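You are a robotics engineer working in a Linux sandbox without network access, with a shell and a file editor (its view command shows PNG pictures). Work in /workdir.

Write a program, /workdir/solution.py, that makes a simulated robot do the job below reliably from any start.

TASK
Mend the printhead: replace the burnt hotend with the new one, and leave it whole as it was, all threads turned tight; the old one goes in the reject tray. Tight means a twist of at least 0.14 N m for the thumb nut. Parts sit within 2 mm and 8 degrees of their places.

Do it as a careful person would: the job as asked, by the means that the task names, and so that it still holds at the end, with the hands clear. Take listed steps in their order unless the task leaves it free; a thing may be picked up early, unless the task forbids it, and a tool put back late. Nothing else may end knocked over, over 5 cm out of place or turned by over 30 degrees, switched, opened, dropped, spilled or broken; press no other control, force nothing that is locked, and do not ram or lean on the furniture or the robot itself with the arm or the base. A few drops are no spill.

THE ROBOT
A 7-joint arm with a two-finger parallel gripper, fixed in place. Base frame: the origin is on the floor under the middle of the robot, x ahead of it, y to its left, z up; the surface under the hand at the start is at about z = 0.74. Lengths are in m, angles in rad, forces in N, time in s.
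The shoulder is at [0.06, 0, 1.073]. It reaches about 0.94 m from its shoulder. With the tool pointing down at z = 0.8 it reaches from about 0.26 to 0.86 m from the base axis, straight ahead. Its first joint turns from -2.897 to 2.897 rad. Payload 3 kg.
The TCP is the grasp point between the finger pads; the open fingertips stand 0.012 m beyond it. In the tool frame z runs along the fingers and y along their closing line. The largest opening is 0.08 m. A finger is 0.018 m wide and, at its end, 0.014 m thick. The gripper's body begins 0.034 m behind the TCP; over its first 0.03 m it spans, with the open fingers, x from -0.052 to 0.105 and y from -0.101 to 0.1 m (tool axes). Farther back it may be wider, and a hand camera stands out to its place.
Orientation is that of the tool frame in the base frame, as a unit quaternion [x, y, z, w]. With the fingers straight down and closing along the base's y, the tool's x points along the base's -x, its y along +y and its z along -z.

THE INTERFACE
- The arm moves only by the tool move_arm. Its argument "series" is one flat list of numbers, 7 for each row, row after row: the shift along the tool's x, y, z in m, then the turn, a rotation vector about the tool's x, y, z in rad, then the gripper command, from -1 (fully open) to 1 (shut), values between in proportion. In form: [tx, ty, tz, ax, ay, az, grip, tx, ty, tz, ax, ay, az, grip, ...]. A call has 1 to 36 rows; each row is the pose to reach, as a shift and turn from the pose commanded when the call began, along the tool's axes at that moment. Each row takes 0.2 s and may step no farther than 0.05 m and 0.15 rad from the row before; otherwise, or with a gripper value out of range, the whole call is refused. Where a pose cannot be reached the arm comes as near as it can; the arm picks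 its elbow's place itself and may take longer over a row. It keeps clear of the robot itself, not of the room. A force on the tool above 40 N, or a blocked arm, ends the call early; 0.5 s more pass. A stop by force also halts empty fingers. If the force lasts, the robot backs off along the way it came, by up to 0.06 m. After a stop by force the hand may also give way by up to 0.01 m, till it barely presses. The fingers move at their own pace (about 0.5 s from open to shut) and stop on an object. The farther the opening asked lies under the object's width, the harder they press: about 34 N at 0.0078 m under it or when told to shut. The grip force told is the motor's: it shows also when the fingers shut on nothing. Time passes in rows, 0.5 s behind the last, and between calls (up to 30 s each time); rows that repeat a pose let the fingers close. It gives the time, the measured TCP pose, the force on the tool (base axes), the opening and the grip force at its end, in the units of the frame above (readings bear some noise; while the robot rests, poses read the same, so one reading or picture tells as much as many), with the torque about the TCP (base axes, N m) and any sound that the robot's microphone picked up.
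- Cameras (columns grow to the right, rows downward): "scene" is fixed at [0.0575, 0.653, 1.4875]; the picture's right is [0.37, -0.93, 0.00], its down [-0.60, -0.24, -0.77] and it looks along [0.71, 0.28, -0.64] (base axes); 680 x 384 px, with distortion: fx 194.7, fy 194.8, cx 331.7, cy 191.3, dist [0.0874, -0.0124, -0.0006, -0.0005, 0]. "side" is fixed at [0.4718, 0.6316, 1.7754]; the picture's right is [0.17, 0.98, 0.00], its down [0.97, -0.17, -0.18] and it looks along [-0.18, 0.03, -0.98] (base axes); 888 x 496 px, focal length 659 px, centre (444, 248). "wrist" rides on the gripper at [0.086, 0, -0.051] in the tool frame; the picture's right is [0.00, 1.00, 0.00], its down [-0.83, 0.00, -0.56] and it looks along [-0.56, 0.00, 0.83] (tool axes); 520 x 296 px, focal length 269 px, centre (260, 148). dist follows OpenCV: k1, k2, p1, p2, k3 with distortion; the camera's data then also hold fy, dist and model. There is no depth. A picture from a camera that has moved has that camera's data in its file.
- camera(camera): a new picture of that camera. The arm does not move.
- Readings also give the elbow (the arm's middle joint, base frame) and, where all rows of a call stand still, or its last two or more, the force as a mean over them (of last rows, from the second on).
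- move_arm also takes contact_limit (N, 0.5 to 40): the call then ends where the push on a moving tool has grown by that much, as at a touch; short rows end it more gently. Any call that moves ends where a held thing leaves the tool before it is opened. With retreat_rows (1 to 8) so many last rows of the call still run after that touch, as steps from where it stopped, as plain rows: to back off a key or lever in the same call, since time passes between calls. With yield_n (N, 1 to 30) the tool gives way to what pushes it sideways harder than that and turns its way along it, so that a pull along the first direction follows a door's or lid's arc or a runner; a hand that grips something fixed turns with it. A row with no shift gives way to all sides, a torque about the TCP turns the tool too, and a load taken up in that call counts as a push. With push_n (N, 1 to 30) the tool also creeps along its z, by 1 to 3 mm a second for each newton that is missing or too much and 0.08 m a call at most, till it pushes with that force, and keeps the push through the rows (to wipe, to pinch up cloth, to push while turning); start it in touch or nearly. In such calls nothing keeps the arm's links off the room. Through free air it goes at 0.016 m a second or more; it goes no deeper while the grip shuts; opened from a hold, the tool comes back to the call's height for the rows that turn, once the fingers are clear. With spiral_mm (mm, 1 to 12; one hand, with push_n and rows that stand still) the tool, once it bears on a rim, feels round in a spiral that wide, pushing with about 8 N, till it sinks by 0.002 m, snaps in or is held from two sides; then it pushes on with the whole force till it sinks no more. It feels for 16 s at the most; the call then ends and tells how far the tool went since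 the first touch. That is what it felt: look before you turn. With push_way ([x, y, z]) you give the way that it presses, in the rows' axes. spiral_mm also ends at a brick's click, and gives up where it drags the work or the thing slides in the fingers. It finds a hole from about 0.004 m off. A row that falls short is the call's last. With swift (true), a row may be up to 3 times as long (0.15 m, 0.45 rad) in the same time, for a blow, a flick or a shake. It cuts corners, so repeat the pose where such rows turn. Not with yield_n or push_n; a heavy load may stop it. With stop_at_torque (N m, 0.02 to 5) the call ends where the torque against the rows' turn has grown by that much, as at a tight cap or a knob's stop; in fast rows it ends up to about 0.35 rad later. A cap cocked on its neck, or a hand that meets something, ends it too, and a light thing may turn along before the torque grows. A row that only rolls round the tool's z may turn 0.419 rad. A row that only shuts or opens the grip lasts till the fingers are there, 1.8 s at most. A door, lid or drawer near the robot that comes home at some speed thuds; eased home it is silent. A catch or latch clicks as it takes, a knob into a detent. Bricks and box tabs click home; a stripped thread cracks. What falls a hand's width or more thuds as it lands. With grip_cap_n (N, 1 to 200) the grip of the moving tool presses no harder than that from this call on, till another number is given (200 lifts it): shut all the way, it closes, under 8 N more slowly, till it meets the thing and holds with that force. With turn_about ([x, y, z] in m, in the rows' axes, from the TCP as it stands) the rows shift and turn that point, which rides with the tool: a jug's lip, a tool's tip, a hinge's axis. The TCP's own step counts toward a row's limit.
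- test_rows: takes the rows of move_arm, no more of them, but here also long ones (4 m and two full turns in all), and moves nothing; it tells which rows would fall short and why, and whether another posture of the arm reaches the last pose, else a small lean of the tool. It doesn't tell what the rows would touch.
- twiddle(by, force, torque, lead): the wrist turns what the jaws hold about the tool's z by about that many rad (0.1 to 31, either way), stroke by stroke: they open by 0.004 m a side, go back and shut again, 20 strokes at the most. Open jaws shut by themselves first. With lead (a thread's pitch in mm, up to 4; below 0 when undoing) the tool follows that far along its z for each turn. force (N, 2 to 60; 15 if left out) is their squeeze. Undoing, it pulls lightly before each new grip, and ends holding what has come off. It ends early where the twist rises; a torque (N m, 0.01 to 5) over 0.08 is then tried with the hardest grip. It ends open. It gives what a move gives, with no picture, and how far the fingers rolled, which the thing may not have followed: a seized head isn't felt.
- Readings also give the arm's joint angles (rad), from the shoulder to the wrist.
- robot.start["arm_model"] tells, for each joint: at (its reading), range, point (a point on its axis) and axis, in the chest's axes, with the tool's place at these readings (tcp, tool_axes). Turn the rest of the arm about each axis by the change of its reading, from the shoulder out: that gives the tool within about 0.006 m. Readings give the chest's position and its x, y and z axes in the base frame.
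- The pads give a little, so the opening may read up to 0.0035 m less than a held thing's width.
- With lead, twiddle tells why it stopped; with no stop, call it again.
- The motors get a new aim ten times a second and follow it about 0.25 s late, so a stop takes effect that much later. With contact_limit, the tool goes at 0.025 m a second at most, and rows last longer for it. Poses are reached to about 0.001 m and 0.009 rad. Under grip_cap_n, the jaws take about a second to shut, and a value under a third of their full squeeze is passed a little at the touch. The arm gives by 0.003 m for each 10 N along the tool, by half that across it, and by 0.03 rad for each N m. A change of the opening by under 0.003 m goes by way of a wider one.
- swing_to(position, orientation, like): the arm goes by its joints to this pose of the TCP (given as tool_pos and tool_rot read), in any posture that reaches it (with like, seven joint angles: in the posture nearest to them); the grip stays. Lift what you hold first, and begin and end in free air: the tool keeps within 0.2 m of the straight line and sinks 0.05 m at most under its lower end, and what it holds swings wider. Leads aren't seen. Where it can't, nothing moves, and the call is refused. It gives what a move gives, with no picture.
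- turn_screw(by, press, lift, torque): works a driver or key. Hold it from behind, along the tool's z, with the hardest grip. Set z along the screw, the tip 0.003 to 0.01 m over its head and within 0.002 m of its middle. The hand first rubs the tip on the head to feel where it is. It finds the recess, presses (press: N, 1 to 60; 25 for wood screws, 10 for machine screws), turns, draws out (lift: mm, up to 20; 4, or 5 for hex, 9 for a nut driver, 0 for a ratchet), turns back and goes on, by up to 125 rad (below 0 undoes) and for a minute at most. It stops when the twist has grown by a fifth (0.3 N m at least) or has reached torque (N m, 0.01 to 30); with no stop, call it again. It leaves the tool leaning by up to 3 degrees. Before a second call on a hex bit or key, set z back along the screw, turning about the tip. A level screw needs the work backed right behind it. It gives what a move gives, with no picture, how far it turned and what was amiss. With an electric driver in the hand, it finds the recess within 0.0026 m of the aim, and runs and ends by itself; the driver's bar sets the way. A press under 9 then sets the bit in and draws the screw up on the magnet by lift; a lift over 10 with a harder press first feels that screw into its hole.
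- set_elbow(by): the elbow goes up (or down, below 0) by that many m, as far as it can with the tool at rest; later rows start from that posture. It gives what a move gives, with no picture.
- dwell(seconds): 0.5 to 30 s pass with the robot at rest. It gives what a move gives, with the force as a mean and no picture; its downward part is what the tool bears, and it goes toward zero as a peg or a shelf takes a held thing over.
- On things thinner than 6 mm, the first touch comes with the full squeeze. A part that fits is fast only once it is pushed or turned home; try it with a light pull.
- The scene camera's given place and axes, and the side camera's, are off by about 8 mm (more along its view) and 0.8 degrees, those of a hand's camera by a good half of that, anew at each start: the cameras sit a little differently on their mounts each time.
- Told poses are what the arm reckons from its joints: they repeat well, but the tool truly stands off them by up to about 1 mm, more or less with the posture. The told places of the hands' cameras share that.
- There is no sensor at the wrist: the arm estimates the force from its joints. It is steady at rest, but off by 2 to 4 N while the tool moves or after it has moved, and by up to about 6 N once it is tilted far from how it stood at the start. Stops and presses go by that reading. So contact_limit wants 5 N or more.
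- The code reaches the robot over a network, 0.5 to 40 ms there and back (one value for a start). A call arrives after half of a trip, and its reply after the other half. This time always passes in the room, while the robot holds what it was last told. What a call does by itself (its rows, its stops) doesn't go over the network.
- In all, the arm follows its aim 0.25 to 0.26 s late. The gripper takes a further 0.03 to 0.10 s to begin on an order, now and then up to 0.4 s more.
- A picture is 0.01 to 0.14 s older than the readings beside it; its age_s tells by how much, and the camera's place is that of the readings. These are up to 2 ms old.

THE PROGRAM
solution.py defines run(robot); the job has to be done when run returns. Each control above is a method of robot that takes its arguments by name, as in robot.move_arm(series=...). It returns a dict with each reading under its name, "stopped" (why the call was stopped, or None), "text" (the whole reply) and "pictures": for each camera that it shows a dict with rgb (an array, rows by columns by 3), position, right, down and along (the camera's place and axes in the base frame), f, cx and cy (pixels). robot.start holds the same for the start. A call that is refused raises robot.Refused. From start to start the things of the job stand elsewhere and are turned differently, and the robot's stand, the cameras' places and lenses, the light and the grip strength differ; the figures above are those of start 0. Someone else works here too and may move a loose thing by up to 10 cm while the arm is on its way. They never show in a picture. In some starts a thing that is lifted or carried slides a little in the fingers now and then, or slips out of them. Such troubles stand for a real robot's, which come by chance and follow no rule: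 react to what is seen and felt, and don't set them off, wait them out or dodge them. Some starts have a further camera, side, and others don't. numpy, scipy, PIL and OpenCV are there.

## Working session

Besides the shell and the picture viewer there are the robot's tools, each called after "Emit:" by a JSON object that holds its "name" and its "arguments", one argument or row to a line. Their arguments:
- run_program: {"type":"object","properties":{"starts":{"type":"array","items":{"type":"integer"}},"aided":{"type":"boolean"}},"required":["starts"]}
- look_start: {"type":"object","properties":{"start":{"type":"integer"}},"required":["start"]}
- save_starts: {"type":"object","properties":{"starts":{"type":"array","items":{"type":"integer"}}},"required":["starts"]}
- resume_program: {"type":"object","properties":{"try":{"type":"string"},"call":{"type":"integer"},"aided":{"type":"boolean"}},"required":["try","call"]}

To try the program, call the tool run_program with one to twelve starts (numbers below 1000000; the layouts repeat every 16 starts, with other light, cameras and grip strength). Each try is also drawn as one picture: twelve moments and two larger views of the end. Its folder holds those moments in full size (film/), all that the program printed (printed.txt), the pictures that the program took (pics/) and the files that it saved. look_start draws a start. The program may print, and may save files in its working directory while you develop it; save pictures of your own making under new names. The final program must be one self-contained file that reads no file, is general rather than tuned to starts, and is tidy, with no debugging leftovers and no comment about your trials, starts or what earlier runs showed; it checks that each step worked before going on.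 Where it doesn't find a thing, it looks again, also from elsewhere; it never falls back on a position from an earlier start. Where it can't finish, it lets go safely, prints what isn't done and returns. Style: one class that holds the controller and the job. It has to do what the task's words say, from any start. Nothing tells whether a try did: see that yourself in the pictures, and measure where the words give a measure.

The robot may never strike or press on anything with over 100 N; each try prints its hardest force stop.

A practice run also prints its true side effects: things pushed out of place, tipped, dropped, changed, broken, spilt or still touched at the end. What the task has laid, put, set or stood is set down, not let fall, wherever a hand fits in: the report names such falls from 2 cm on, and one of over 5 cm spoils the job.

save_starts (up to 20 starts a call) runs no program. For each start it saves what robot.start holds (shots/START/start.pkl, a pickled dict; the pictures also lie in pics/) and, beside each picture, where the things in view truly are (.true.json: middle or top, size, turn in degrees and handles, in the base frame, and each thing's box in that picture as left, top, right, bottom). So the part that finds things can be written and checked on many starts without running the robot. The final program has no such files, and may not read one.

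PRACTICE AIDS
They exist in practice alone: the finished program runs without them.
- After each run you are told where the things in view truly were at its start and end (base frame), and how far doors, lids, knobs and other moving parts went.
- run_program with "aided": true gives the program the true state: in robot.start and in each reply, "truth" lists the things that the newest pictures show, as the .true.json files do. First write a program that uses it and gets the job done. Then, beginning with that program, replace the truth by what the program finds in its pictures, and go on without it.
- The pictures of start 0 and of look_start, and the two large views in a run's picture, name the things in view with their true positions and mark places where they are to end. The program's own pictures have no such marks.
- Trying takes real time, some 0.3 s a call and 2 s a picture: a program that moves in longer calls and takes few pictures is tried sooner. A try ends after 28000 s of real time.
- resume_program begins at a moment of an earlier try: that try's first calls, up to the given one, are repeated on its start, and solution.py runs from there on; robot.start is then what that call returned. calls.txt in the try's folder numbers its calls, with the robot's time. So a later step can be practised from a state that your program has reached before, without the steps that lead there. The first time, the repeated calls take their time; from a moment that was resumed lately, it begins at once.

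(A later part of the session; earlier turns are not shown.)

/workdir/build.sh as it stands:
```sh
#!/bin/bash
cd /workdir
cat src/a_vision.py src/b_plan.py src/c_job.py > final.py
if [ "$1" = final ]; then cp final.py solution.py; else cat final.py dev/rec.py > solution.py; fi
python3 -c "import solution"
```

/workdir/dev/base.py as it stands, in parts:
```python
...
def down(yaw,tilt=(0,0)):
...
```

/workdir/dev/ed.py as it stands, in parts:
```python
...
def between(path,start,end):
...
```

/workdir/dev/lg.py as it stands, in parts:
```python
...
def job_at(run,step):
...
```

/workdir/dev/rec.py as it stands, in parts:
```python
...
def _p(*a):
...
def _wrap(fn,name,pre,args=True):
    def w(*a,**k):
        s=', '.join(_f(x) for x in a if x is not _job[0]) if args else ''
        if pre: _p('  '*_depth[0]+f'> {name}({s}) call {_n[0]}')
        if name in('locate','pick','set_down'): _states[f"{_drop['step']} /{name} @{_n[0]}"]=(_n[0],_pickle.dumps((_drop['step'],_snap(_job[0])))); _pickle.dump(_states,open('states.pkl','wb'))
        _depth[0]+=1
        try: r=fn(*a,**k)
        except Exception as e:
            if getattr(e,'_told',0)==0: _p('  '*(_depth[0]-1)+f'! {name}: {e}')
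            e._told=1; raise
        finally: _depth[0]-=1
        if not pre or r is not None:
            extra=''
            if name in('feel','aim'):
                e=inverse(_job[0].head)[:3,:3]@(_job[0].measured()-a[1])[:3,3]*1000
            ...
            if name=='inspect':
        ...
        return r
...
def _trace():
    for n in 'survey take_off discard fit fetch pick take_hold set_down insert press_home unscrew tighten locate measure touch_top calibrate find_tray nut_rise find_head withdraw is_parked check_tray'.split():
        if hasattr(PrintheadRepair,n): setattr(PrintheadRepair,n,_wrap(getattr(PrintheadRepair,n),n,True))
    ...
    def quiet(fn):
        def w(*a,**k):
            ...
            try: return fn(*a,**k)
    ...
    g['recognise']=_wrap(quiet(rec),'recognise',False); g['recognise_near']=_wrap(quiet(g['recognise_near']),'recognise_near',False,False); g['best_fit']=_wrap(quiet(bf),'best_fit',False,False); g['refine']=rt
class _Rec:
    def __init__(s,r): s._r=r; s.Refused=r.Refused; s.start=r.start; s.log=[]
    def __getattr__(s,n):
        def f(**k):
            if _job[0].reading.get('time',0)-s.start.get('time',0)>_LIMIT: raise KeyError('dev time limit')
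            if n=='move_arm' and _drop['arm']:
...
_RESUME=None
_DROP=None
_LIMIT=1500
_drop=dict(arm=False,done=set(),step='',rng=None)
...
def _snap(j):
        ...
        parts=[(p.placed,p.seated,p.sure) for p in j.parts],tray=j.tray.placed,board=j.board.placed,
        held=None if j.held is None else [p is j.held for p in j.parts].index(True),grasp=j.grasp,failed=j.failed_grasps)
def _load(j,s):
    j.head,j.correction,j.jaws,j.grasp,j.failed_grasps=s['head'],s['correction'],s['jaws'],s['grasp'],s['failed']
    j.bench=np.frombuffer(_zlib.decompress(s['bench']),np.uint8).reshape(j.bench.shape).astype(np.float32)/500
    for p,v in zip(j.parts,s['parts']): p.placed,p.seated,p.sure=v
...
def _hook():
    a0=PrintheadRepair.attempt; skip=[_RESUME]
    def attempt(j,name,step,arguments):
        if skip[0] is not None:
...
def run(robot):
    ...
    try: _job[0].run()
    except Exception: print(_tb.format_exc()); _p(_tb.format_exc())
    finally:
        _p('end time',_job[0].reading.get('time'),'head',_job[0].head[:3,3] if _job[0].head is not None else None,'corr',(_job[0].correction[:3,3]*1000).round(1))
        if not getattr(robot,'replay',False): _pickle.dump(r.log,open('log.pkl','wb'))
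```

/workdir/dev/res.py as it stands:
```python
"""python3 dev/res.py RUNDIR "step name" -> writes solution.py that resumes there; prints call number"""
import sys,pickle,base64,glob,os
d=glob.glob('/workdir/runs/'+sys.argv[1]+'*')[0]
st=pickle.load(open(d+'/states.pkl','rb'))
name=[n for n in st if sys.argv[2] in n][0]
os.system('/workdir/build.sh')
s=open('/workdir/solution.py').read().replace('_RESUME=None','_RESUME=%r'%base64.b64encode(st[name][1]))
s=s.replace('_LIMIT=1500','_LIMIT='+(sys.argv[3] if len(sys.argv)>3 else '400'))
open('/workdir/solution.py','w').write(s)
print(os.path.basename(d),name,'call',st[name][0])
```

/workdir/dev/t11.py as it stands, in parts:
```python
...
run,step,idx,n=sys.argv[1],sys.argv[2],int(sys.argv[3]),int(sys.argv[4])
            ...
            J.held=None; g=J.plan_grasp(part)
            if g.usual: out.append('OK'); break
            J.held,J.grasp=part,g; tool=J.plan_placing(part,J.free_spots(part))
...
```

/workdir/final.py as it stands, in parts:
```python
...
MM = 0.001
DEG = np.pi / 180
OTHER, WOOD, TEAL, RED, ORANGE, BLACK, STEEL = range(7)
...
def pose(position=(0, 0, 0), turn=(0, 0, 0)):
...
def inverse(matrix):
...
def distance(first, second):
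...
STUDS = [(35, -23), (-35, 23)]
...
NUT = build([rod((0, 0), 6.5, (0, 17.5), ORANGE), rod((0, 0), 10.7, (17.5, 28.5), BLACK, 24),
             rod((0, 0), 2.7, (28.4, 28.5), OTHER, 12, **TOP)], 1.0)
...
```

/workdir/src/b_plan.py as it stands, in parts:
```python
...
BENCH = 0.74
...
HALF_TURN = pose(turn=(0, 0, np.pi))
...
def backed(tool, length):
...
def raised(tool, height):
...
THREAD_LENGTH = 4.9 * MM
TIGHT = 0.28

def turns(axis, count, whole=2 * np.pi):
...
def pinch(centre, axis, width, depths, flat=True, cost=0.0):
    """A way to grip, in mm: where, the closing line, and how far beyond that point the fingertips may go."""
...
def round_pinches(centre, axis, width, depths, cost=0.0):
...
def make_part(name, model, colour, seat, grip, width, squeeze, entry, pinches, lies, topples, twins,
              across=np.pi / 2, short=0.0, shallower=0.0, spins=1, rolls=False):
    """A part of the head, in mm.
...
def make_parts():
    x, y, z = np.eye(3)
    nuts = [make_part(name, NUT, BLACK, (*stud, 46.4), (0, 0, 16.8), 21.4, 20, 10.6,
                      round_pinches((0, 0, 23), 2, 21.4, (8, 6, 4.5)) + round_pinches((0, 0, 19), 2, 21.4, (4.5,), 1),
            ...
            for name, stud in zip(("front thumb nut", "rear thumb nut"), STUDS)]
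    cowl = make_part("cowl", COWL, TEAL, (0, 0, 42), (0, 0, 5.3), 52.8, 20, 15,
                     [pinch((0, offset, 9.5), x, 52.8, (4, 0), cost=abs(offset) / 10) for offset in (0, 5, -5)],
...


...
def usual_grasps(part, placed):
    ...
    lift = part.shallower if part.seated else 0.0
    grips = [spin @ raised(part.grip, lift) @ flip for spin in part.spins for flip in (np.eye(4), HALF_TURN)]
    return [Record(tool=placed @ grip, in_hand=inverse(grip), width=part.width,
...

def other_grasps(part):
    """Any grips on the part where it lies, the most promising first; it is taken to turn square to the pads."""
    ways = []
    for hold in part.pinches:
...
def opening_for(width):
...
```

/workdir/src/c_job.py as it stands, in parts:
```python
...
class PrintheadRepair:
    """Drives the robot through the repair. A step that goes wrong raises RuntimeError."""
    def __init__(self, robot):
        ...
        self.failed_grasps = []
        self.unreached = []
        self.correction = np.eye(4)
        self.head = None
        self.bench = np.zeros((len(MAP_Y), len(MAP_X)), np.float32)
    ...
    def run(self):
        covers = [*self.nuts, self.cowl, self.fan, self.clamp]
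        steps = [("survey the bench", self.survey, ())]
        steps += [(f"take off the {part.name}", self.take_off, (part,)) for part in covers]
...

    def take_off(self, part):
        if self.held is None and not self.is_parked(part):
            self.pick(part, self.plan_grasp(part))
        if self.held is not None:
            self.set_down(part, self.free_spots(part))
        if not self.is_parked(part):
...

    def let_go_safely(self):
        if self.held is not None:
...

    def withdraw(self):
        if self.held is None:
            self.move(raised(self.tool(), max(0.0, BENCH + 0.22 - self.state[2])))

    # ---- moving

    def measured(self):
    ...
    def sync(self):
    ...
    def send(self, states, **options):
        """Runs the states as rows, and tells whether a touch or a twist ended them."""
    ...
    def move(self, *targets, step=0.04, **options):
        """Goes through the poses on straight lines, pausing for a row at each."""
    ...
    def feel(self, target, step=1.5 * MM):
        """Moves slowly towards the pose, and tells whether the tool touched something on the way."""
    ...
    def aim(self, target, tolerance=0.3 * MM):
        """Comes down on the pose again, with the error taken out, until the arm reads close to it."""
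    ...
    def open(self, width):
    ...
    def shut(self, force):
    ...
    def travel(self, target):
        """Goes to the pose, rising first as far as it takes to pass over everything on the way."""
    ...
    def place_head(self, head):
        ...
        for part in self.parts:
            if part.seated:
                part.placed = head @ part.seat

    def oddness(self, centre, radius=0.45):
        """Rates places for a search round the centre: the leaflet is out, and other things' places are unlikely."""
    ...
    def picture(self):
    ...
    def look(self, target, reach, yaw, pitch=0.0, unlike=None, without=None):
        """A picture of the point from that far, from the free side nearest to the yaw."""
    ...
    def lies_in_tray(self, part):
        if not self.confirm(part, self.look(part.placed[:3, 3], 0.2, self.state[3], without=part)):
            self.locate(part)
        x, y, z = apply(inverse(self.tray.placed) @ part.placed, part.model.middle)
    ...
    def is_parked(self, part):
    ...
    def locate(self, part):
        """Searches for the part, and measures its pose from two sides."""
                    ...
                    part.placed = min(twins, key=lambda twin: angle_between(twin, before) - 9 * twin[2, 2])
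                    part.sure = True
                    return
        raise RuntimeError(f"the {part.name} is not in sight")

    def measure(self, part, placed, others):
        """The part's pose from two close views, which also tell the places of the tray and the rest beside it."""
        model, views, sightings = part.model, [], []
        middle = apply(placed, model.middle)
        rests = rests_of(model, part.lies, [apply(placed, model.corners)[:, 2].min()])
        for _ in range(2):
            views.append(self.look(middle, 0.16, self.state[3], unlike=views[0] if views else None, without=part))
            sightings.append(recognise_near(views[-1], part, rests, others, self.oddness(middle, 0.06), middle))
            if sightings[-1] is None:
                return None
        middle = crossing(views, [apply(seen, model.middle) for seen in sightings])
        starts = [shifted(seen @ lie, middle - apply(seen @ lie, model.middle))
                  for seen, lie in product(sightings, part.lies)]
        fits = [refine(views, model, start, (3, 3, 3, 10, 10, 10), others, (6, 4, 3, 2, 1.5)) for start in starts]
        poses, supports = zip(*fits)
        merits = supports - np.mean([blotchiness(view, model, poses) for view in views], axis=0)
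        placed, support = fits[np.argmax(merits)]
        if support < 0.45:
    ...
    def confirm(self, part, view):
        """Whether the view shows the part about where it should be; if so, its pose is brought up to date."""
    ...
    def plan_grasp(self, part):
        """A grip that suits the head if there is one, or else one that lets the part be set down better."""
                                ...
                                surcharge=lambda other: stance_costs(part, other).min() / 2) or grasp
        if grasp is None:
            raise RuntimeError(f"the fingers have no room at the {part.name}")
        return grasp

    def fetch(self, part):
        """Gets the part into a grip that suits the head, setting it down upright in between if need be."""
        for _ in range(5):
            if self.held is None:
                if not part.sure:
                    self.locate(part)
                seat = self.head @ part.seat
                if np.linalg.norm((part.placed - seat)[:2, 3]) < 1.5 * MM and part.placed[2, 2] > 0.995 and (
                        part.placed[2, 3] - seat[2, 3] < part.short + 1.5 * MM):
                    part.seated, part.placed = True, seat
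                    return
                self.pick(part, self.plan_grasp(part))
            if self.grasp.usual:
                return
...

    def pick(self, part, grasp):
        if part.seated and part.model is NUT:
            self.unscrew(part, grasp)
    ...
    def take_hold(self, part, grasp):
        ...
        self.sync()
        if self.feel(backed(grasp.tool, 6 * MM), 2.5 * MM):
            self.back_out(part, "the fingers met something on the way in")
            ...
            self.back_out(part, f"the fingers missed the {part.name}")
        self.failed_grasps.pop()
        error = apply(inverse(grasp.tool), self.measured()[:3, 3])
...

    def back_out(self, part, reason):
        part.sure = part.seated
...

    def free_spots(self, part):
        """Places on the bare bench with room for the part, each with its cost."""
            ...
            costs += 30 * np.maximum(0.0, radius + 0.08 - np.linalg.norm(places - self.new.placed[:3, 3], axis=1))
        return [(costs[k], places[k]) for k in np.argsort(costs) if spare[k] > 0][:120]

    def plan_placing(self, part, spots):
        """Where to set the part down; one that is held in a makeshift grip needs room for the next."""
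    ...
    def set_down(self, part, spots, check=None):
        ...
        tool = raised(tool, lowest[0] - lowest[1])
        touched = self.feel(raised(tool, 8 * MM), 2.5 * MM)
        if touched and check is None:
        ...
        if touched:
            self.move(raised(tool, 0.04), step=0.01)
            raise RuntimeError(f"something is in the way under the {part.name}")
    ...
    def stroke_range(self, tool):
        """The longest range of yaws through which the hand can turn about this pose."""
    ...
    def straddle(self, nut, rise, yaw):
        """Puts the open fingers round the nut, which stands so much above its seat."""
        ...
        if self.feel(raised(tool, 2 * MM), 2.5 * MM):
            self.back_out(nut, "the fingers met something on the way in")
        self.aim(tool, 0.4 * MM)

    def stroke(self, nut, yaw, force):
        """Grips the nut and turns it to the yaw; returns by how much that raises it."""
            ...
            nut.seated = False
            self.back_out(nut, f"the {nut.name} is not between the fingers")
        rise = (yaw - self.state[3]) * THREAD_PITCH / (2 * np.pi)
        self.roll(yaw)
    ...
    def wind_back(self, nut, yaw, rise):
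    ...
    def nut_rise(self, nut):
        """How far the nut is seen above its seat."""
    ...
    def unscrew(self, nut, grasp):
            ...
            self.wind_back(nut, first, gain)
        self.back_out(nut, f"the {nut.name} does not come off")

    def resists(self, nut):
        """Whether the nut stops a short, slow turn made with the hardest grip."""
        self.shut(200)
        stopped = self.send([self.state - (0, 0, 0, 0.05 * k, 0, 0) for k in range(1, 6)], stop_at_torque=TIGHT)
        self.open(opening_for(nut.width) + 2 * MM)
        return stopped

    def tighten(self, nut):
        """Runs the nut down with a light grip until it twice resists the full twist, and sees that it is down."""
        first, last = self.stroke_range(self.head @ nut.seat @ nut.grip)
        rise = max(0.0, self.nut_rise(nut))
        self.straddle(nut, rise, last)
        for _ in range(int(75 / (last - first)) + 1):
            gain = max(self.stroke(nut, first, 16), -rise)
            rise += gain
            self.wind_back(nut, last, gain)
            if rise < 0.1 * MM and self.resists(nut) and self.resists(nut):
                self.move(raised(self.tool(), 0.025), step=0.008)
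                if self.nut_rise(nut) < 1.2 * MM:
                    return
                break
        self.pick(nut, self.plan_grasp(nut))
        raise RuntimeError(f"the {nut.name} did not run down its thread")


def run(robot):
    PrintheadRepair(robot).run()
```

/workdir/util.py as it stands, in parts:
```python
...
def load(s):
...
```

View /workdir/pics/a.png

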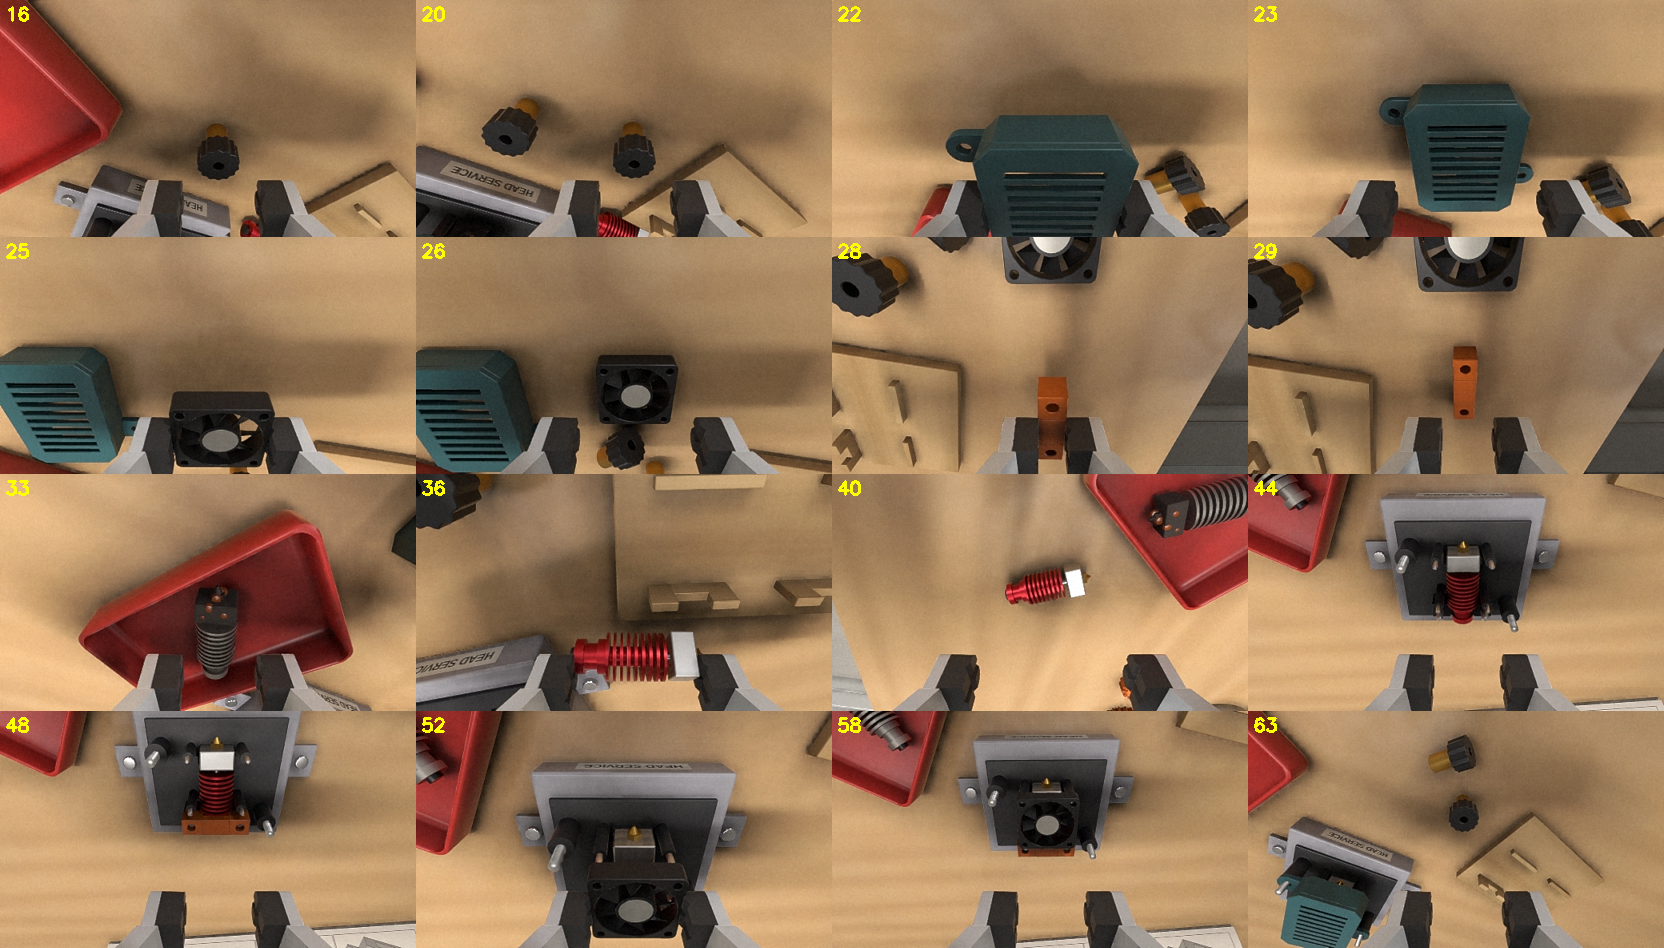

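```bash
cd /workdir; awk '/==== take off the cowl/{f=1} /==== take off the fan/{f=0} f' runs/022_start27/trace.txt | cut -c1-170; sed -n 183,190p runs/022_start27/calls.txt; python3 - <<'E'
from dev.lg import *
import pickle
st=pickle.load(open('runs/022_start27/states.pkl','rb')); print([k for k in st if 'cowl' in k])
J=job_at('022_start27','take off the cowl /set_down'); print(J.head.round(5).tolist())
E
```

```text
==== take off the cowl call 176 t 289.8
> take_off(cowl) call 176
  > is_parked(cowl) call 176
  is_parked() = False
  plan_grasp(cowl) = G(tool([0.0, 0.0, 60.0] yaw 90.0 lean 0.0) w52.8 c0.00 True)
  > pick(cowl, G(tool([0.0, 0.0, 60.0] yaw 90.0 lean 0.0) w52.8 c0.00 True)) call 176
    > take_hold(cowl, G(tool([0.0, 0.0, 60.0] yaw 90.0 lean 0.0) w52.8 c0.00 True)) call 176
      feel(tool([0.0, 0.0, 66.0] yaw 90.0 lean 0.0), 0.0025) = False err [0.46, -0.03, 0.6] 0.42 F [1.5, 1.2, 1.0]
      aim(tool([0.0, 0.0, 66.0] yaw 90.0 lean 0.0), 0.0005) = None err [-0.17, -0.25, -0.1] 0.60 F [1.9, -0.4, 0.6]
      feel(tool([0.0, 0.0, 60.0] yaw 90.0 lean 0.0)) = False err [-0.03, -0.1, -0.5] 0.60 F [1.4, 0.2, 1.1]
      shut(20) = 0.0525
    inspect(cowl) = . in_hand [-0.27, 0.48, 17.17] [-0.1, 0.5, 90.0] pic 21
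  > set_down(cowl, [96]) call 187
    plan_placing(cowl, [96]) = tool([45.4, -190.2, 17.6] yaw 90.0 lean 0.0)
    inspect(cowl) = . in_hand [0.02, 0.25, 17.51] [0.2, 0.4, 90.0] pic 22
    feel(tool([45.4, -190.2, 25.8] yaw 90.0 lean 0.0), 0.0025) = False err [-0.92, 0.22, 0.37] 0.32 F [0.2, -1.4, 1.6]
    feel(tool([45.4, -190.2, 11.8] yaw 90.0 lean 0.0)) = True err [-0.99, 0.58, 5.87] 0.32 F [0.9, 0.0, 1.1]
      best_fit() = (pose([44.5, -190.3, 0.2] zxy [-0.1, 0.0, 0.2]), 0.9459)
    confirm(cowl, .) = True pic 23
  > is_parked(cowl) call 195
  is_parked() = True
183 303.9 s move_arm
184 305.6 s move_arm
185 306.9 s move_arm
186 309.0 s move_arm
187 309.0 s camera
188 312.5 s move_arm
189 312.5 s camera
190 315.4 s move_arm
['take off the cowl @176', 'take off the cowl /pick @176', 'take off the cowl /set_down @187', 'fit the cowl @399', 'fit the cowl /pick @399']
[[0.70459, 0.70961, 0.0, 0.37], [-0.70961, 0.70459, 0.0, 0.66715], [0.0, 0.0, 1.0, 0.7398], [0.0, 0.0, 0.0, 1.0]]
```

```bash
cd /workdir; python3 dev/res.py 022_start27 "take off the cowl /set_down" 200; cat >> solution.py <<'E'

def _exp(j,part):
    tool=j.plan_placing(part,j.free_spots(part)); a=j.tool(); b=raised(tool,0.034)
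    _p('a',_f(a),'b',_f(b))
    j.move(raised(a,0.03),raised(b,0.03),step=0.025); j.move(b,step=0.025); j.picture()
    j.move(raised(b,0.03),raised(a,0.03),a,step=0.025)
    j.travel(b); j.picture()
    raise KeyError('end')
PrintheadRepair.take_off=_exp
E
```

```text
022_start27 take off the cowl /set_down @187 call 187
```

Emit:
{"name": "resume_program", "arguments": {
  "try": "022_start27",
  "call": 187
}}

```text
start 27: the program ran to its end; ended at 320 s after 6 calls; force stops 0; side effects: head cowl is still touched; picture: runs/024_start27/film.png
truly, at the start (base frame, m): new hotend middle [0.269, 0.708, 0.752], turned -148.0 degrees; hotend clamp middle [0.385, 0.682, 0.783], turned -45.0 degrees; cooling fan middle [0.365, 0.662, 0.792], turned -45.0 degrees; slatted cowl middle [0.37, 0.667, 0.791], turned -45.0 degrees; thumb nut middle [0.361, 0.708, 0.8], turned -45.0 degrees; thumb nut middle [0.378, 0.626, 0.8], turned -45.0 degrees; burnt hotend middle [0.369, 0.666, 0.776], turned -45.0 degrees; head tray top [0.399, 0.531, 0.744], turned -166.0 degrees; hotend rest middle [0.19, 0.716, 0.752], turned -57.0 degrees; reject tray middle [0.399, 0.531, 0.752], turned -166.0 degrees
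truly, at the end (base frame, m): new hotend middle [0.269, 0.708, 0.752], turned -148.0 degrees; hotend clamp middle [0.385, 0.682, 0.783], turned -45.0 degrees; cooling fan middle [0.365, 0.662, 0.792], turned -45.0 degrees; slatted cowl middle [0.267, 0.501, 0.783], turned -45.0 degrees; thumb nut middle [0.234, 0.618, 0.754], turned -164.0 degrees; thumb nut middle [0.232, 0.579, 0.75], turned -125.0 degrees; burnt hotend middle [0.369, 0.666, 0.776], turned -45.0 degrees; head tray top [0.399, 0.531, 0.744], turned -166.0 degrees; reject tray middle [0.399, 0.531, 0.752], turned -166.0 degrees; hotend rest middle [0.19, 0.716, 0.752], turned -57.0 degrees; planet gear middle [0.569, 0.449, 0.747], turned -11.0 degrees; planet gear middle [0.633, 0.407, 0.747], turned -28.0 degrees; planet gear middle [0.675, 0.343, 0.747], turned -45.0 degrees
Traceback (most recent call last):
  File "solution.py", line 1703, in run
    try: _job[0].run()
         ~~~~~~~~~~~^^
  File "solution.py", line 851, in run
    while steps and self.attempt(*steps[0]):
                    ~~~~~~~~~~~~^^^^^^^^^^^
  File "solution.py", line 1699, in attempt
    return a0(j,name,step,arguments)
  File "solution.py", line 864, in attempt
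    step(*arguments)
    ~~~~^^^^^^^^^^^^
  File "solution.py", line 1618, in w
    try: r=fn(*a,**k)
           ~~^^^^^^^^
  File "solution.py", line 1715, in _exp
    raise KeyError('end')
KeyError: 'end'
```

```bash
cd /workdir; cat runs/024_start27/trace.txt | head -5 | cut -c1-200; ls runs/024_start27/pics; python3 dev/m.py 024_start27 "[0,1]" 1.2 2
```

```text
==== take off the cowl call 0 t 309.0
> take_off(cowl) call 0
  plan_placing(cowl, [96]) = tool([45.4, -190.2, 17.6] yaw 90.0 lean 0.0)
a tool([0.2, 0.0, 78.4] yaw 89.8 lean 0.5) b tool([45.4, -190.2, 51.6] yaw 90.0 lean 0.0)
! take_off: 'end'
221_wrist.json
221_wrist.png
224_wrist.json
224_wrist.png
228_wrist.json
228_wrist.png
```

View /workdir/pics/a.png

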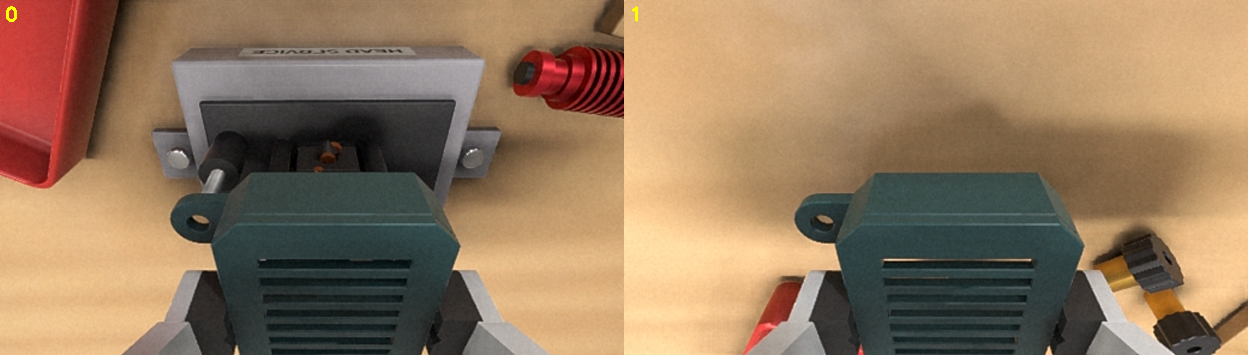

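```bash
cd /workdir; for s in 26 24 20; do echo "## $s"; awk '/==== fit the new/{f=1} /==== fit the clamp/{f=0} f' runs/022_start$s/trace.txt | grep -E "plan_grasp|plan_placing|measure\(\) =|inspect|!|shut" | cut -c1-150 | head -34; done
```

```text
## 26
    plan_grasp(new hotend) = G(tool([-110.8, -148.0, 28.9] yaw 126.8 lean 0.0) w20.0 c0.48 False)
        shut(32) = 0.0195
      inspect(new hotend) = . in_hand [-21.48, -0.63, 6.4] [-1.0, -1.2, 91.4] pic 36
      plan_placing(new hotend, [120]) = tool([-45.6, -225.6, 17.6] yaw 90.0 lean 0.0)
      inspect(new hotend) = . in_hand [-21.56, -0.13, 6.24] [-1.9, -0.9, 91.2] pic 37
      measure() = tool([-49.6, -204.0, 11.3] yaw 0.4 lean 18.5)
    plan_grasp(new hotend) = G(tool([-49.4, -225.5, 17.7] yaw 90.3 lean 0.0) w20.0 c0.48 False)
        shut(32) = 0.0195
      inspect(new hotend) = . in_hand [-21.56, -0.33, 5.12] [-2.5, 0.3, 90.2] pic 42
      plan_placing(new hotend, [120]) = tool([-45.3, -225.7, 16.6] yaw 90.0 lean 0.0)
      inspect(new hotend) = . in_hand [-21.45, -0.12, 5.33] [-2.6, 0.7, 89.4] pic 43
      measure() = tool([-41.7, -204.2, 11.4] yaw 0.1 lean 19.8)
    plan_grasp(new hotend) = G(tool([-41.7, -225.7, 17.6] yaw 90.2 lean 0.0) w20.0 c0.48 False)
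        shut(32) = 0.0195
      inspect(new hotend) = . in_hand [-21.6, -0.17, 5.93] [-1.9, 0.1, 90.3] pic 48
      plan_placing(new hotend, [120]) = tool([-45.2, -225.7, 17.3] yaw 90.0 lean 0.0)
      inspect(new hotend) = . in_hand [-21.74, -0.09, 5.67] [-1.9, 0.1, 90.3] pic 49
      measure() = tool([-41.8, -204.2, 11.1] yaw 0.2 lean 18.3)
    plan_grasp(new hotend) = G(tool([-41.7, -225.7, 17.4] yaw 90.3 lean 0.0) w20.0 c0.48 False)
        shut(32) = 0.0195
      inspect(new hotend) = . in_hand [-22.09, -0.22, 5.26] [-1.9, 0.4, 89.3] pic 54
      plan_placing(new hotend, [120]) = tool([-45.2, -226.2, 16.7] yaw 90.0 lean 0.0)
      inspect(new hotend) = . in_hand [-22.19, 0.42, 5.09] [-2.1, 1.0, 88.3] pic 55
      measure() = tool([-49.5, -204.6, 11.3] yaw 0.4 lean 20.6)
    plan_grasp(new hotend) = G(tool([-49.3, -226.0, 17.2] yaw 90.3 lean 0.0) w20.0 c0.48 False)
        shut(32) = 0.0195
      inspect(new hotend) = . in_hand [-21.83, -0.27, 5.77] [-2.7, -0.3, 89.9] pic 60
      plan_placing(new hotend, [120]) = tool([-45.3, -225.9, 17.3] yaw 90.0 lean 0.0)
      inspect(new hotend) = . in_hand [-21.81, 0.09, 5.82] [-2.7, -1.1, 90.4] pic 61
  ! fetch: the new hotend does not come to lie upright
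      measure() = tool([-47.7, -203.5, 11.4] yaw 0.1 lean 13.3)
    plan_grasp(new hotend) = G(tool([-49.8, -208.6, 20.6] yaw 90.1 lean 13.3) w22.0 c0.00 True)
        shut(32) = 0.0206
      inspect(new hotend) = . in_hand [-4.87, 0.08, 10.39] [-1.5, -6.2, 90.2] pic 66
## 24
    plan_grasp(new hotend) = G(tool([42.0, 101.7, 17.9] yaw -124.7 lean 24.0) w22.0 c1.05 False)
        shut(32) = 0.0211
      inspect(new hotend) = . in_hand [-4.35, -0.16, 6.36] [-22.2, -1.8, 90.9] pic 36
      plan_placing(new hotend, [120]) = tool([119.8, -161.0, 18.9] yaw 90.0 lean 20.0)
      inspect(new hotend) = . in_hand [-4.37, -0.25, 6.34] [-21.2, -5.2, 91.8] pic 37
      measure() = tool([115.1, -157.8, 10.1] yaw -0.1 lean 20.3)
    plan_grasp(new hotend) = G(tool([115.1, -179.3, 15.9] yaw 89.7 lean 0.0) w20.0 c0.48 False)
        shut(32) = 0.0194
      inspect(new hotend) = . in_hand [-22.19, -0.6, 4.8] [-1.0, 0.1, 90.2] pic 42
      plan_placing(new hotend, [120]) = tool([119.4, -181.3, 16.0] yaw 90.0 lean 0.0)
      inspect(new hotend) = . in_hand [-22.33, -0.78, 4.5] [-1.2, -0.1, 90.7] pic 43
      measure() = tool([122.8, -159.9, 11.1] yaw 0.6 lean 15.7)
    plan_grasp(new hotend) = G(tool([123.1, -164.9, 19.7] yaw 90.5 lean 0.7) w22.0 c0.12 False)
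        shut(32) = 0.0205
      inspect(new hotend) = . in_hand [-5.65, 0.09, 8.58] [-2.3, 14.8, 89.4] pic 48
      plan_placing(new hotend, [120]) = tool([118.6, -164.7, 19.9] yaw 90.0 lean 10.0)
      inspect(new hotend) = . in_hand [-5.58, -0.06, 8.67] [-2.0, 14.5, 89.6] pic 49
      measure() = pose([122.5, -159.0, 11.0] zxy [-0.1, 0.6, 16.8])
    plan_grasp(new hotend) = G(tool([122.5, -180.5, 17.6] yaw 90.1 lean 0.0) w20.0 c0.48 False)
        shut(32) = 0.0195
      inspect(new hotend) = . in_hand [-21.62, 0.14, 6.48] [-2.6, 3.0, 89.0] pic 54
      plan_placing(new hotend, [120]) = tool([120.1, -180.7, 18.0] yaw 90.0 lean 0.0)
      inspect(new hotend) = . in_hand [-21.69, 0.14, 6.36] [-2.4, 3.4, 89.2] pic 55
      measure() = tool([115.4, -157.7, 11.0] yaw 0.6 lean 19.4)
    plan_grasp(new hotend) = G(tool([115.7, -179.2, 17.2] yaw 90.5 lean 0.0) w20.0 c0.48 False)
        shut(32) = 0.0194
      inspect(new hotend) = . in_hand [-22.44, -0.29, 5.3] [-1.8, -0.5, 89.4] pic 60
      plan_placing(new hotend, [120]) = tool([119.7, -181.5, 16.7] yaw 90.0 lean 0.0)
      inspect(new hotend) = . in_hand [-22.34, -0.25, 5.5] [-1.7, -0.3, 89.2] pic 61
  ! fetch: the new hotend does not come to lie upright
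      measure() = tool([116.0, -158.9, 11.0] yaw 0.4 lean 17.4)
    plan_grasp(new hotend) = G(tool([116.2, -180.4, 17.5] yaw 90.4 lean 0.0) w20.0 c0.48 False)
        shut(32) = 0.0195
      inspect(new hotend) = . in_hand [-22.4, -0.09, 5.72] [-2.1, -0.8, 89.7] pic 66
## 20
    plan_grasp(new hotend) = G(tool([-68.6, -35.4, 31.3] yaw -178.9 lean 1.2) w55.6 c2.22 False)
        shut(32) = 0
      ! take_hold: the fingers missed the new hotend
      measure() = tool([-89.9, -47.7, 11.4] yaw -14.0 lean 10.9)
    plan_grasp(new hotend) = G(tool([-91.7, -48.2, 18.9] yaw 166.0 lean 12.0) w62.2 c0.93 False)
        shut(32) = 0.0616
      inspect(new hotend) = . in_hand [-0.24, -0.82, 7.77] [0.0, 1.0, -179.2] pic 43
      plan_placing(new hotend, [120]) = tool([120.3, -144.9, 18.8] yaw 180.0 lean 0.0)
      inspect(new hotend) = . in_hand [0.03, -0.49, 8.24] [0.3, -1.7, -179.8] pic 44
      measure() = tool([121.0, -145.2, 11.5] yaw 0.1 lean 6.7)
    plan_grasp(new hotend) = G(tool([122.1, -150.2, 20.9] yaw 90.1 lean 6.7) w22.0 c0.00 True)
        shut(32) = 0.0205
      inspect(new hotend) = . in_hand [-5.61, 0.04, 8.84] [-2.4, 0.8, 90.2] pic 49
    inspect(new hotend) = . in_hand [-5.62, 0.36, 8.84] [-2.0, 0.6, 90.2] pic 50
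      plan_grasp(new hotend) = G(tool([0.0, -5.0, 45.5] yaw 90.0 lean 0.0) w22.0 c0.00 True)
```

```bash
cd /workdir; cat > /tmp/e.py <<'E'
from dev.ed import *
sub(B,[(between(B,"    grips = [spin @ raised(part.grip, lift)","\n\ndef other_grasps"),
'''    grips = [(pose(turn=(0, roll * DEG, 0)) @ spin @ raised(part.grip, lift) @ flip, abs(roll) / 20)
             for roll in (0, 6, -6, 12, -12)[:5 if part.rolls else 1]
             for spin in part.spins for flip in (np.eye(4), HALF_TURN)]
    return [Record(tool=placed @ grip, in_hand=inverse(grip), width=part.width,
                   opening=opening_for(part.width), cost=cost, usual=True) for grip, cost in grips]
'''),
("TIGHT = 0.28","TIGHT = 0.26"),
(between(B,"    nuts = [make_part(name","    cowl = make_part"),
'''    holds = round_pinches((0, 0, 23), 2, 21.4, (8, 6, 4.5)) + round_pinches((0, 0, 19), 2, 21.4, (4.5,), 1)
    holds.append(pinch((0, 0, 14.25), z, 28.5, (4, 1), cost=1))
    nuts = [make_part(name, NUT, BLACK, (*stud, 46.4), (0, 0, 16.8), 21.4, 20, 10.6, holds,
                      [np.eye(4), pose(turn=77 * DEG * x), pose(turn=np.pi * x)], (16, 118), turns(2, 12),
                      short=THREAD_LENGTH / MM, spins=12)
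            for name, stud in zip(("front thumb nut", "rear thumb nut"), STUDS)]
'''),
])
sub(C,[("        self.unreached = []\n","        self.unreached = []\n        self.blocked_spots = []\n"),
(between(C,"        steps = [(\"survey the bench\"","    def take_off"),
'''        steps = [("survey the bench", self.survey)]
        steps += [(f"take off the {part.name}", self.take_off, part) for part in covers]
        steps += [("put the burnt hotend in the reject tray", self.discard, self.burnt)]
        steps += [(f"fit the {part.name}", self.fit, part) for part in [self.new, *covers[::-1]]]
        steps += [("check the reject tray", self.discard, self.burnt)]
        while steps and self.attempt(*steps[0]):
            steps.pop(0)
        left = [step[0] for step in steps]
        if not self.attempt("withdraw", self.withdraw):
            left.append("withdraw")
        print("Not done: " + "; ".join(left) if left else "The printhead is mended.")

    def attempt(self, name, step, *parts):
        for _ in range(8):
            try:
                self.free_hand(parts)
                step(*parts)
                return True
            except (RuntimeError, self.robot.Refused) as trouble:
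                print(f"Trying to {name}: {trouble}")
                self.sync()
        return False

    def free_hand(self, wanted):
        """Lets go, safely, of what a broken-off step left in the fingers, unless it is still wanted."""
        if self.held is None and self.jaws == 0 and self.reading["width"] > 3 * MM:
            self.open(opening_for(self.reading["width"]))
        if self.held is not None and not any(self.held is part for part in wanted):
            self.set_down(self.held, self.free_spots(self.held))

'''),
("        if self.held is None and not self.is_parked(part):\n            self.pick(part, self.plan_grasp(part))","        if self.held is None and not self.is_parked(part):\n            self.pick(part)"),
("                return\n            self.pick(part, self.plan_grasp(part))\n        self.set_down","                return\n            self.pick(part)\n        self.set_down"),
(between(C,"    def let_go_safely","    # ---- moving"),
'''    def withdraw(self):
        self.move(raised(self.tool(), max(0.0, BENCH + 0.22 - self.state[2])))

'''),
("""                    part.sure = True
                    return
        raise RuntimeError(f"the {part.name} is not in sight")
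""","""                    part.sure = True
                    self.note_seat(part)
                    return
        raise RuntimeError(f"the {part.name} is not in sight")

    def note_seat(self, part):
        seat = self.head @ part.seat
        *aside, above = (part.placed - seat)[:3, 3]
        part.seated = np.hypot(*aside) < 1.5 * MM and above < part.short + 1.5 * MM and part.placed[2, 2] > 0.995
        if part.seated:
            part.placed = seat

    def review(self, known):
        \"\"\"Makes sure of the other loose parts, since one of them may have been moved into the way.\"\"\"
        for part in self.parts:
            if part is not known and not part.seated and not (part.sure and self.is_seen(part)):
                self.locate(part)

    def is_seen(self, part):
        return self.confirm(part, self.look(part.placed[:3, 3], 0.2, self.state[3], without=part))
"""),
("        if not self.confirm(part, self.look(part.placed[:3, 3], 0.2, self.state[3], without=part)):\n","        if not self.is_seen(part):\n"),
("""        if grasp is None:
            raise RuntimeError(f"the fingers have no room at the {part.name}")
        return grasp
""","""        return grasp

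    def make_room(self, part):
        \"\"\"Moves the nearest loose part that can be gripped out of the way.\"\"\"
        loose = [other for other in self.parts if other is not part and other.sure and not other.seated]
        for other in sorted(loose, key=lambda other: distance(other.placed, part.placed)):
            if distance(other.placed, part.placed) < 0.12 and self.plan_grasp(other) is not None:
                self.blocked_spots.append(other.placed)
                self.pick(other)
                self.set_down(other, self.free_spots(other))
                return
        part.sure = False
"""),
(between(C,"                seat = self.head @ part.seat\n                if np.linalg.norm((part.placed - seat)","            if self.grasp.usual:"),
'''                if part.seated:
                    return
                self.pick(part)
'''),
("""    def pick(self, part, grasp):
        if part.seated""","""    def pick(self, part):
        grasp = self.plan_grasp(part)
        if grasp is None:
            self.make_room(part)
            raise RuntimeError(f"the fingers had no room at the {part.name}")
        if part.seated"""),
(between(C,"        if self.feel(backed(grasp.tool, 6 * MM), 2.5 * MM):","        self.failed_grasps.pop()"),
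'''        if not self.reach_in(grasp.tool):
            self.back_out(part)
            self.review(part)
            raise RuntimeError("the fingers met something on the way in")
        self.shut(7)
        grasp.gripped = self.shut(part.squeeze)
        if abs(grasp.gripped + 1 * MM - grasp.width) > (3 * MM if grasp.usual else 0.2 * grasp.width + 3 * MM):
            part.seated = part.seated and grasp.gripped > 3 * MM
            self.open(grasp.opening)
            self.back_out(part)
            raise RuntimeError(f"the fingers missed the {part.name}")
'''),
(between(C,"    def back_out(self","    def free_spots"),
'''    def reach_in(self, tool):
        """Feels its way to the pose, and tells whether it got there."""
        if self.feel(backed(tool, 6 * MM), 2.5 * MM):
            return False
        self.aim(backed(tool, 6 * MM), 0.5 * MM)
        return not self.feel(tool) or distance(self.measured(), tool) < 1.5 * MM

    def back_out(self, part):
        part.sure = part.seated
        self.move(backed(self.tool(), 0.04), step=0.01)

'''),
("""        return [(costs[k], places[k]) for k""","""        for blocked in self.blocked_spots:
            costs += 5 * (np.linalg.norm(places - blocked[:3, 3], axis=1) < radius + 0.05)
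        return [(costs[k], places[k]) for k"""),
(between(C,"        touched = self.feel(raised(tool, 8 * MM), 2.5 * MM)","            self.move(raised(tool, 0.04)"),
'''        if self.feel(raised(tool, 8 * MM), 2.5 * MM):
            self.blocked_spots.append(placed)
'''),
("""            self.back_out(nut, "the fingers met something on the way in")
""","""            self.back_out(nut)
            raise RuntimeError("the fingers met something on the way in")
"""),
("""            self.back_out(nut, f"the {nut.name} is not between the fingers")
""","""            self.back_out(nut)
            raise RuntimeError(f"the {nut.name} is not between the fingers")
"""),
("""        self.back_out(nut, f"the {nut.name} does not come off")
""","""        self.back_out(nut)
        raise RuntimeError(f"the {nut.name} does not come off")
"""),
(between(C,"    def resists(self","\n\ndef run(robot)"),
'''    def resists(self, nut):
        """Whether the nut stops a slow turn with the hardest grip, long enough to pass over one of its flutes."""
        self.shut(200)
        stopped = self.send([self.state - (0, 0, 0, 0.05 * k, 0, 0) for k in range(1, 13)], stop_at_torque=TIGHT)
        self.open(opening_for(nut.width) + 2 * MM)
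        return stopped

    def tighten(self, nut):
        """Runs the nut down with a light grip until it twice resists the full twist, and sees that it is down."""
        first, last = self.stroke_range(self.head @ nut.seat @ nut.grip)
        rise = np.clip(self.nut_rise(nut) + 1 * MM, 0.0, THREAD_LENGTH)
        self.straddle(nut, rise, last)
        tight = False
        for _ in range(int(70 / (last - first)) + 1):
            gain = self.stroke(nut, first, 16)
            self.wind_back(nut, last, max(gain, -max(rise, 0.0)))
            rise += gain
            tight = rise < -0.5 * MM and self.resists(nut) and self.resists(nut)
            if tight:
                break
        self.move(raised(self.tool(), 0.025), step=0.008)
        if self.nut_rise(nut) > 1.2 * MM:
            self.pick(nut)
            raise RuntimeError(f"the {nut.name} did not run down its thread")
        if not tight:
            raise RuntimeError(f"the {nut.name} was not felt to be tight")
'''),
])
E
PYTHONPATH=. python3 /tmp/e.py; grep -n "def attempt\|a0(j" dev/rec.py; python3 - <<'E'
s=open('/workdir/dev/rec.py').read()
s=s.replace("def attempt(j,name,step,arguments):","def attempt(j,name,step,*arguments):").replace("return a0(j,name,step,arguments)","return a0(j,name,step,*arguments)")
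s=s.replace("withdraw is_parked check_tray'","withdraw check_tray review make_room'").replace("_LIMIT=1500","_LIMIT=2000")
s=s.replace("failed=j.failed_grasps)","failed=j.failed_grasps,blocked=j.blocked_spots)").replace("    j.bench=np.frombuffer","    j.blocked_spots=s.get('blocked',[])\n    j.bench=np.frombuffer")
s=s.replace("        if not getattr(robot,'replay',False): _pickle.dump(r.log,open('log.pkl','wb'))","")
open('/workdir/dev/rec.py','w').write(s)
s=open('/workdir/dev/t11.py').read()
s=s.replace("            if g.usual:","            if g is None: out.append('NO ROOM'); break\n            if g.usual:")
open('/workdir/dev/t11.py','w').write(s)
E
./build.sh; cat dev/res.py; sed -n '/def take_hold/,/def reach_in/p' src/c_job.py
```

```text
103:    def attempt(j,name,step,arguments):
111:        return a0(j,name,step,arguments)
"""python3 dev/res.py RUNDIR "step name" -> writes solution.py that resumes there; prints call number"""
import sys,pickle,base64,glob,os
d=glob.glob('/workdir/runs/'+sys.argv[1]+'*')[0]
st=pickle.load(open(d+'/states.pkl','rb'))
name=[n for n in st if sys.argv[2] in n][0]
os.system('/workdir/build.sh')
s=open('/workdir/solution.py').read().replace('_RESUME=None','_RESUME=%r'%base64.b64encode(st[name][1]))
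s=s.replace('_LIMIT=1500','_LIMIT='+(sys.argv[3] if len(sys.argv)>3 else '400'))
open('/workdir/solution.py','w').write(s)
print(os.path.basename(d),name,'call',st[name][0])
    def take_hold(self, part, grasp):
        self.travel(backed(grasp.tool, 0.03 if part.seated else 0.08))
        self.open(grasp.opening)
        if not part.seated:
            before = part.placed
            if not self.confirm(part, self.picture()):
                raise RuntimeError(f"the {part.name} is not where it was")
            if part.model is NUT:
                part.placed = shifted(before, part.placed[:3, 3] - before[:3, 3])
            grasp.tool = part.placed @ inverse(before) @ grasp.tool
            self.move(backed(grasp.tool, 0.03))
        self.failed_grasps.append(grasp.tool)
        self.sync()
        if not self.reach_in(grasp.tool):
            self.back_out(part)
            self.review(part)
            raise RuntimeError("the fingers met something on the way in")
        self.shut(7)
        grasp.gripped = self.shut(part.squeeze)
        if abs(grasp.gripped + 1 * MM - grasp.width) > (3 * MM if grasp.usual else 0.2 * grasp.width + 3 * MM):
            part.seated = part.seated and grasp.gripped > 3 * MM
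            self.open(grasp.opening)
            self.back_out(part)
            raise RuntimeError(f"the fingers missed the {part.name}")
        self.failed_grasps.pop()
        error = apply(inverse(grasp.tool), self.measured()[:3, 3])
        grasp.in_hand = shifted(grasp.in_hand, -error * [1, 0, 1])
        self.held, self.grasp = part, grasp

    def reach_in(self, tool):
```

```bash
cd /workdir; sed -i "s/_LIMIT=1500/_LIMIT=2000/" dev/res.py; cat > /tmp/e.py <<'E'
from dev.ed import *
sub(C,[("            except (RuntimeError, self.robot.Refused) as trouble:","            except Exception as trouble:")])
sub('/workdir/dev/rec.py',[("raise KeyError('dev time limit')","raise _Limit('dev time limit')"),("class _Rec:","class _Limit(BaseException): pass\nclass _Rec:"),
("    except Exception: print(_tb.format_exc()); _p(_tb.format_exc())","    except _Limit: print('DEV TIME LIMIT')"),
("            if getattr(e,'_told',0)==0: _p('  '*(_depth[0]-1)+f'! {name}: {e}')","            if getattr(e,'_told',0)==0: _p('  '*(_depth[0]-1)+f'! {name}: {e}'+('' if isinstance(e,RuntimeError) else _tb.format_exc()))")])
E
PYTHONPATH=. python3 /tmp/e.py; ./build.sh; sed -i "s/^_DROP=None/_DROP=dict(p=0.28,steps=['take off','fit','put'],seed=0)/" solution.py; python3 -c "import ast;ast.parse(open('solution.py').read())"; sed -i 's/usual_grasps(J.new)/usual_grasps(J.new,J.new.placed)/' dev/t8.py; cat dev/t8.py | head -30; timeout 300 python3 -m dev.t11 018_start13 "fit the rear" 1 7 | tail -3
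```

```text
import sys,pickle,time; sys.path[:0]=['/workdir']
from solution import *
import solution as S
D=pickle.load(open('/workdir/dev/t5.pkl','rb'))
for s in map(int,sys.argv[1:]):
    j=PrintheadRepair(Record(start=dict(tool_pos=[.4,0,1],tool_rot=[0,1,0,0]))); S._job[0]=j
    j.head,j.bench,j.new.placed,j.tray.placed,j.board.placed=D[s]; j.new.sure=True; t0=time.time()
    try: g=j.plan_grasp(j.new)
    except RuntimeError as e: print(s,e,round(time.time()-t0,1)); continue
    G=j.ground(j.new); F=finger_points(g.width,g.opening); L=inverse(j.new.placed)@g.tool
    print(s,S._f(g),'open %.1f'%(g.opening*1e3),'tip in part',(apply(L,(0,0,TIP))*1e3).round(1),'line',L[:3,1].round(2),'stretch %.3f'%stretch_of(g.tool),
      'gaps',[round(1e3*gap(G,h,g.tool,F),1) for h in (G.tight,G.snug,G.wide)],'hand %.1f'%(1e3*gap(G,G.wide,g.tool,HAND)),round(time.time()-t0,1))
    if not g.usual:
        j.grasp=g; j.held=j.new; T=j.plan_placing(j.new,j.free_spots(j.new)); print('     ->',S._f(T),S._f(T@g.in_hand),round(time.time()-t0,1))
rear thumb nut [-84.   4.] tilt 77 [w21 c1.9 -20>55: 2] OK 1s
rear thumb nut [-98. -33.] tilt 180 [w21 c1.5 -20>50: 110] [w21 c1.0 -20>55: 14] OK 9s
rear thumb nut [ 30. -87.] tilt 77 [w28 c2.9 47>-5: 85] [w21 c1.5 -20>55: 14] OK 5s
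```

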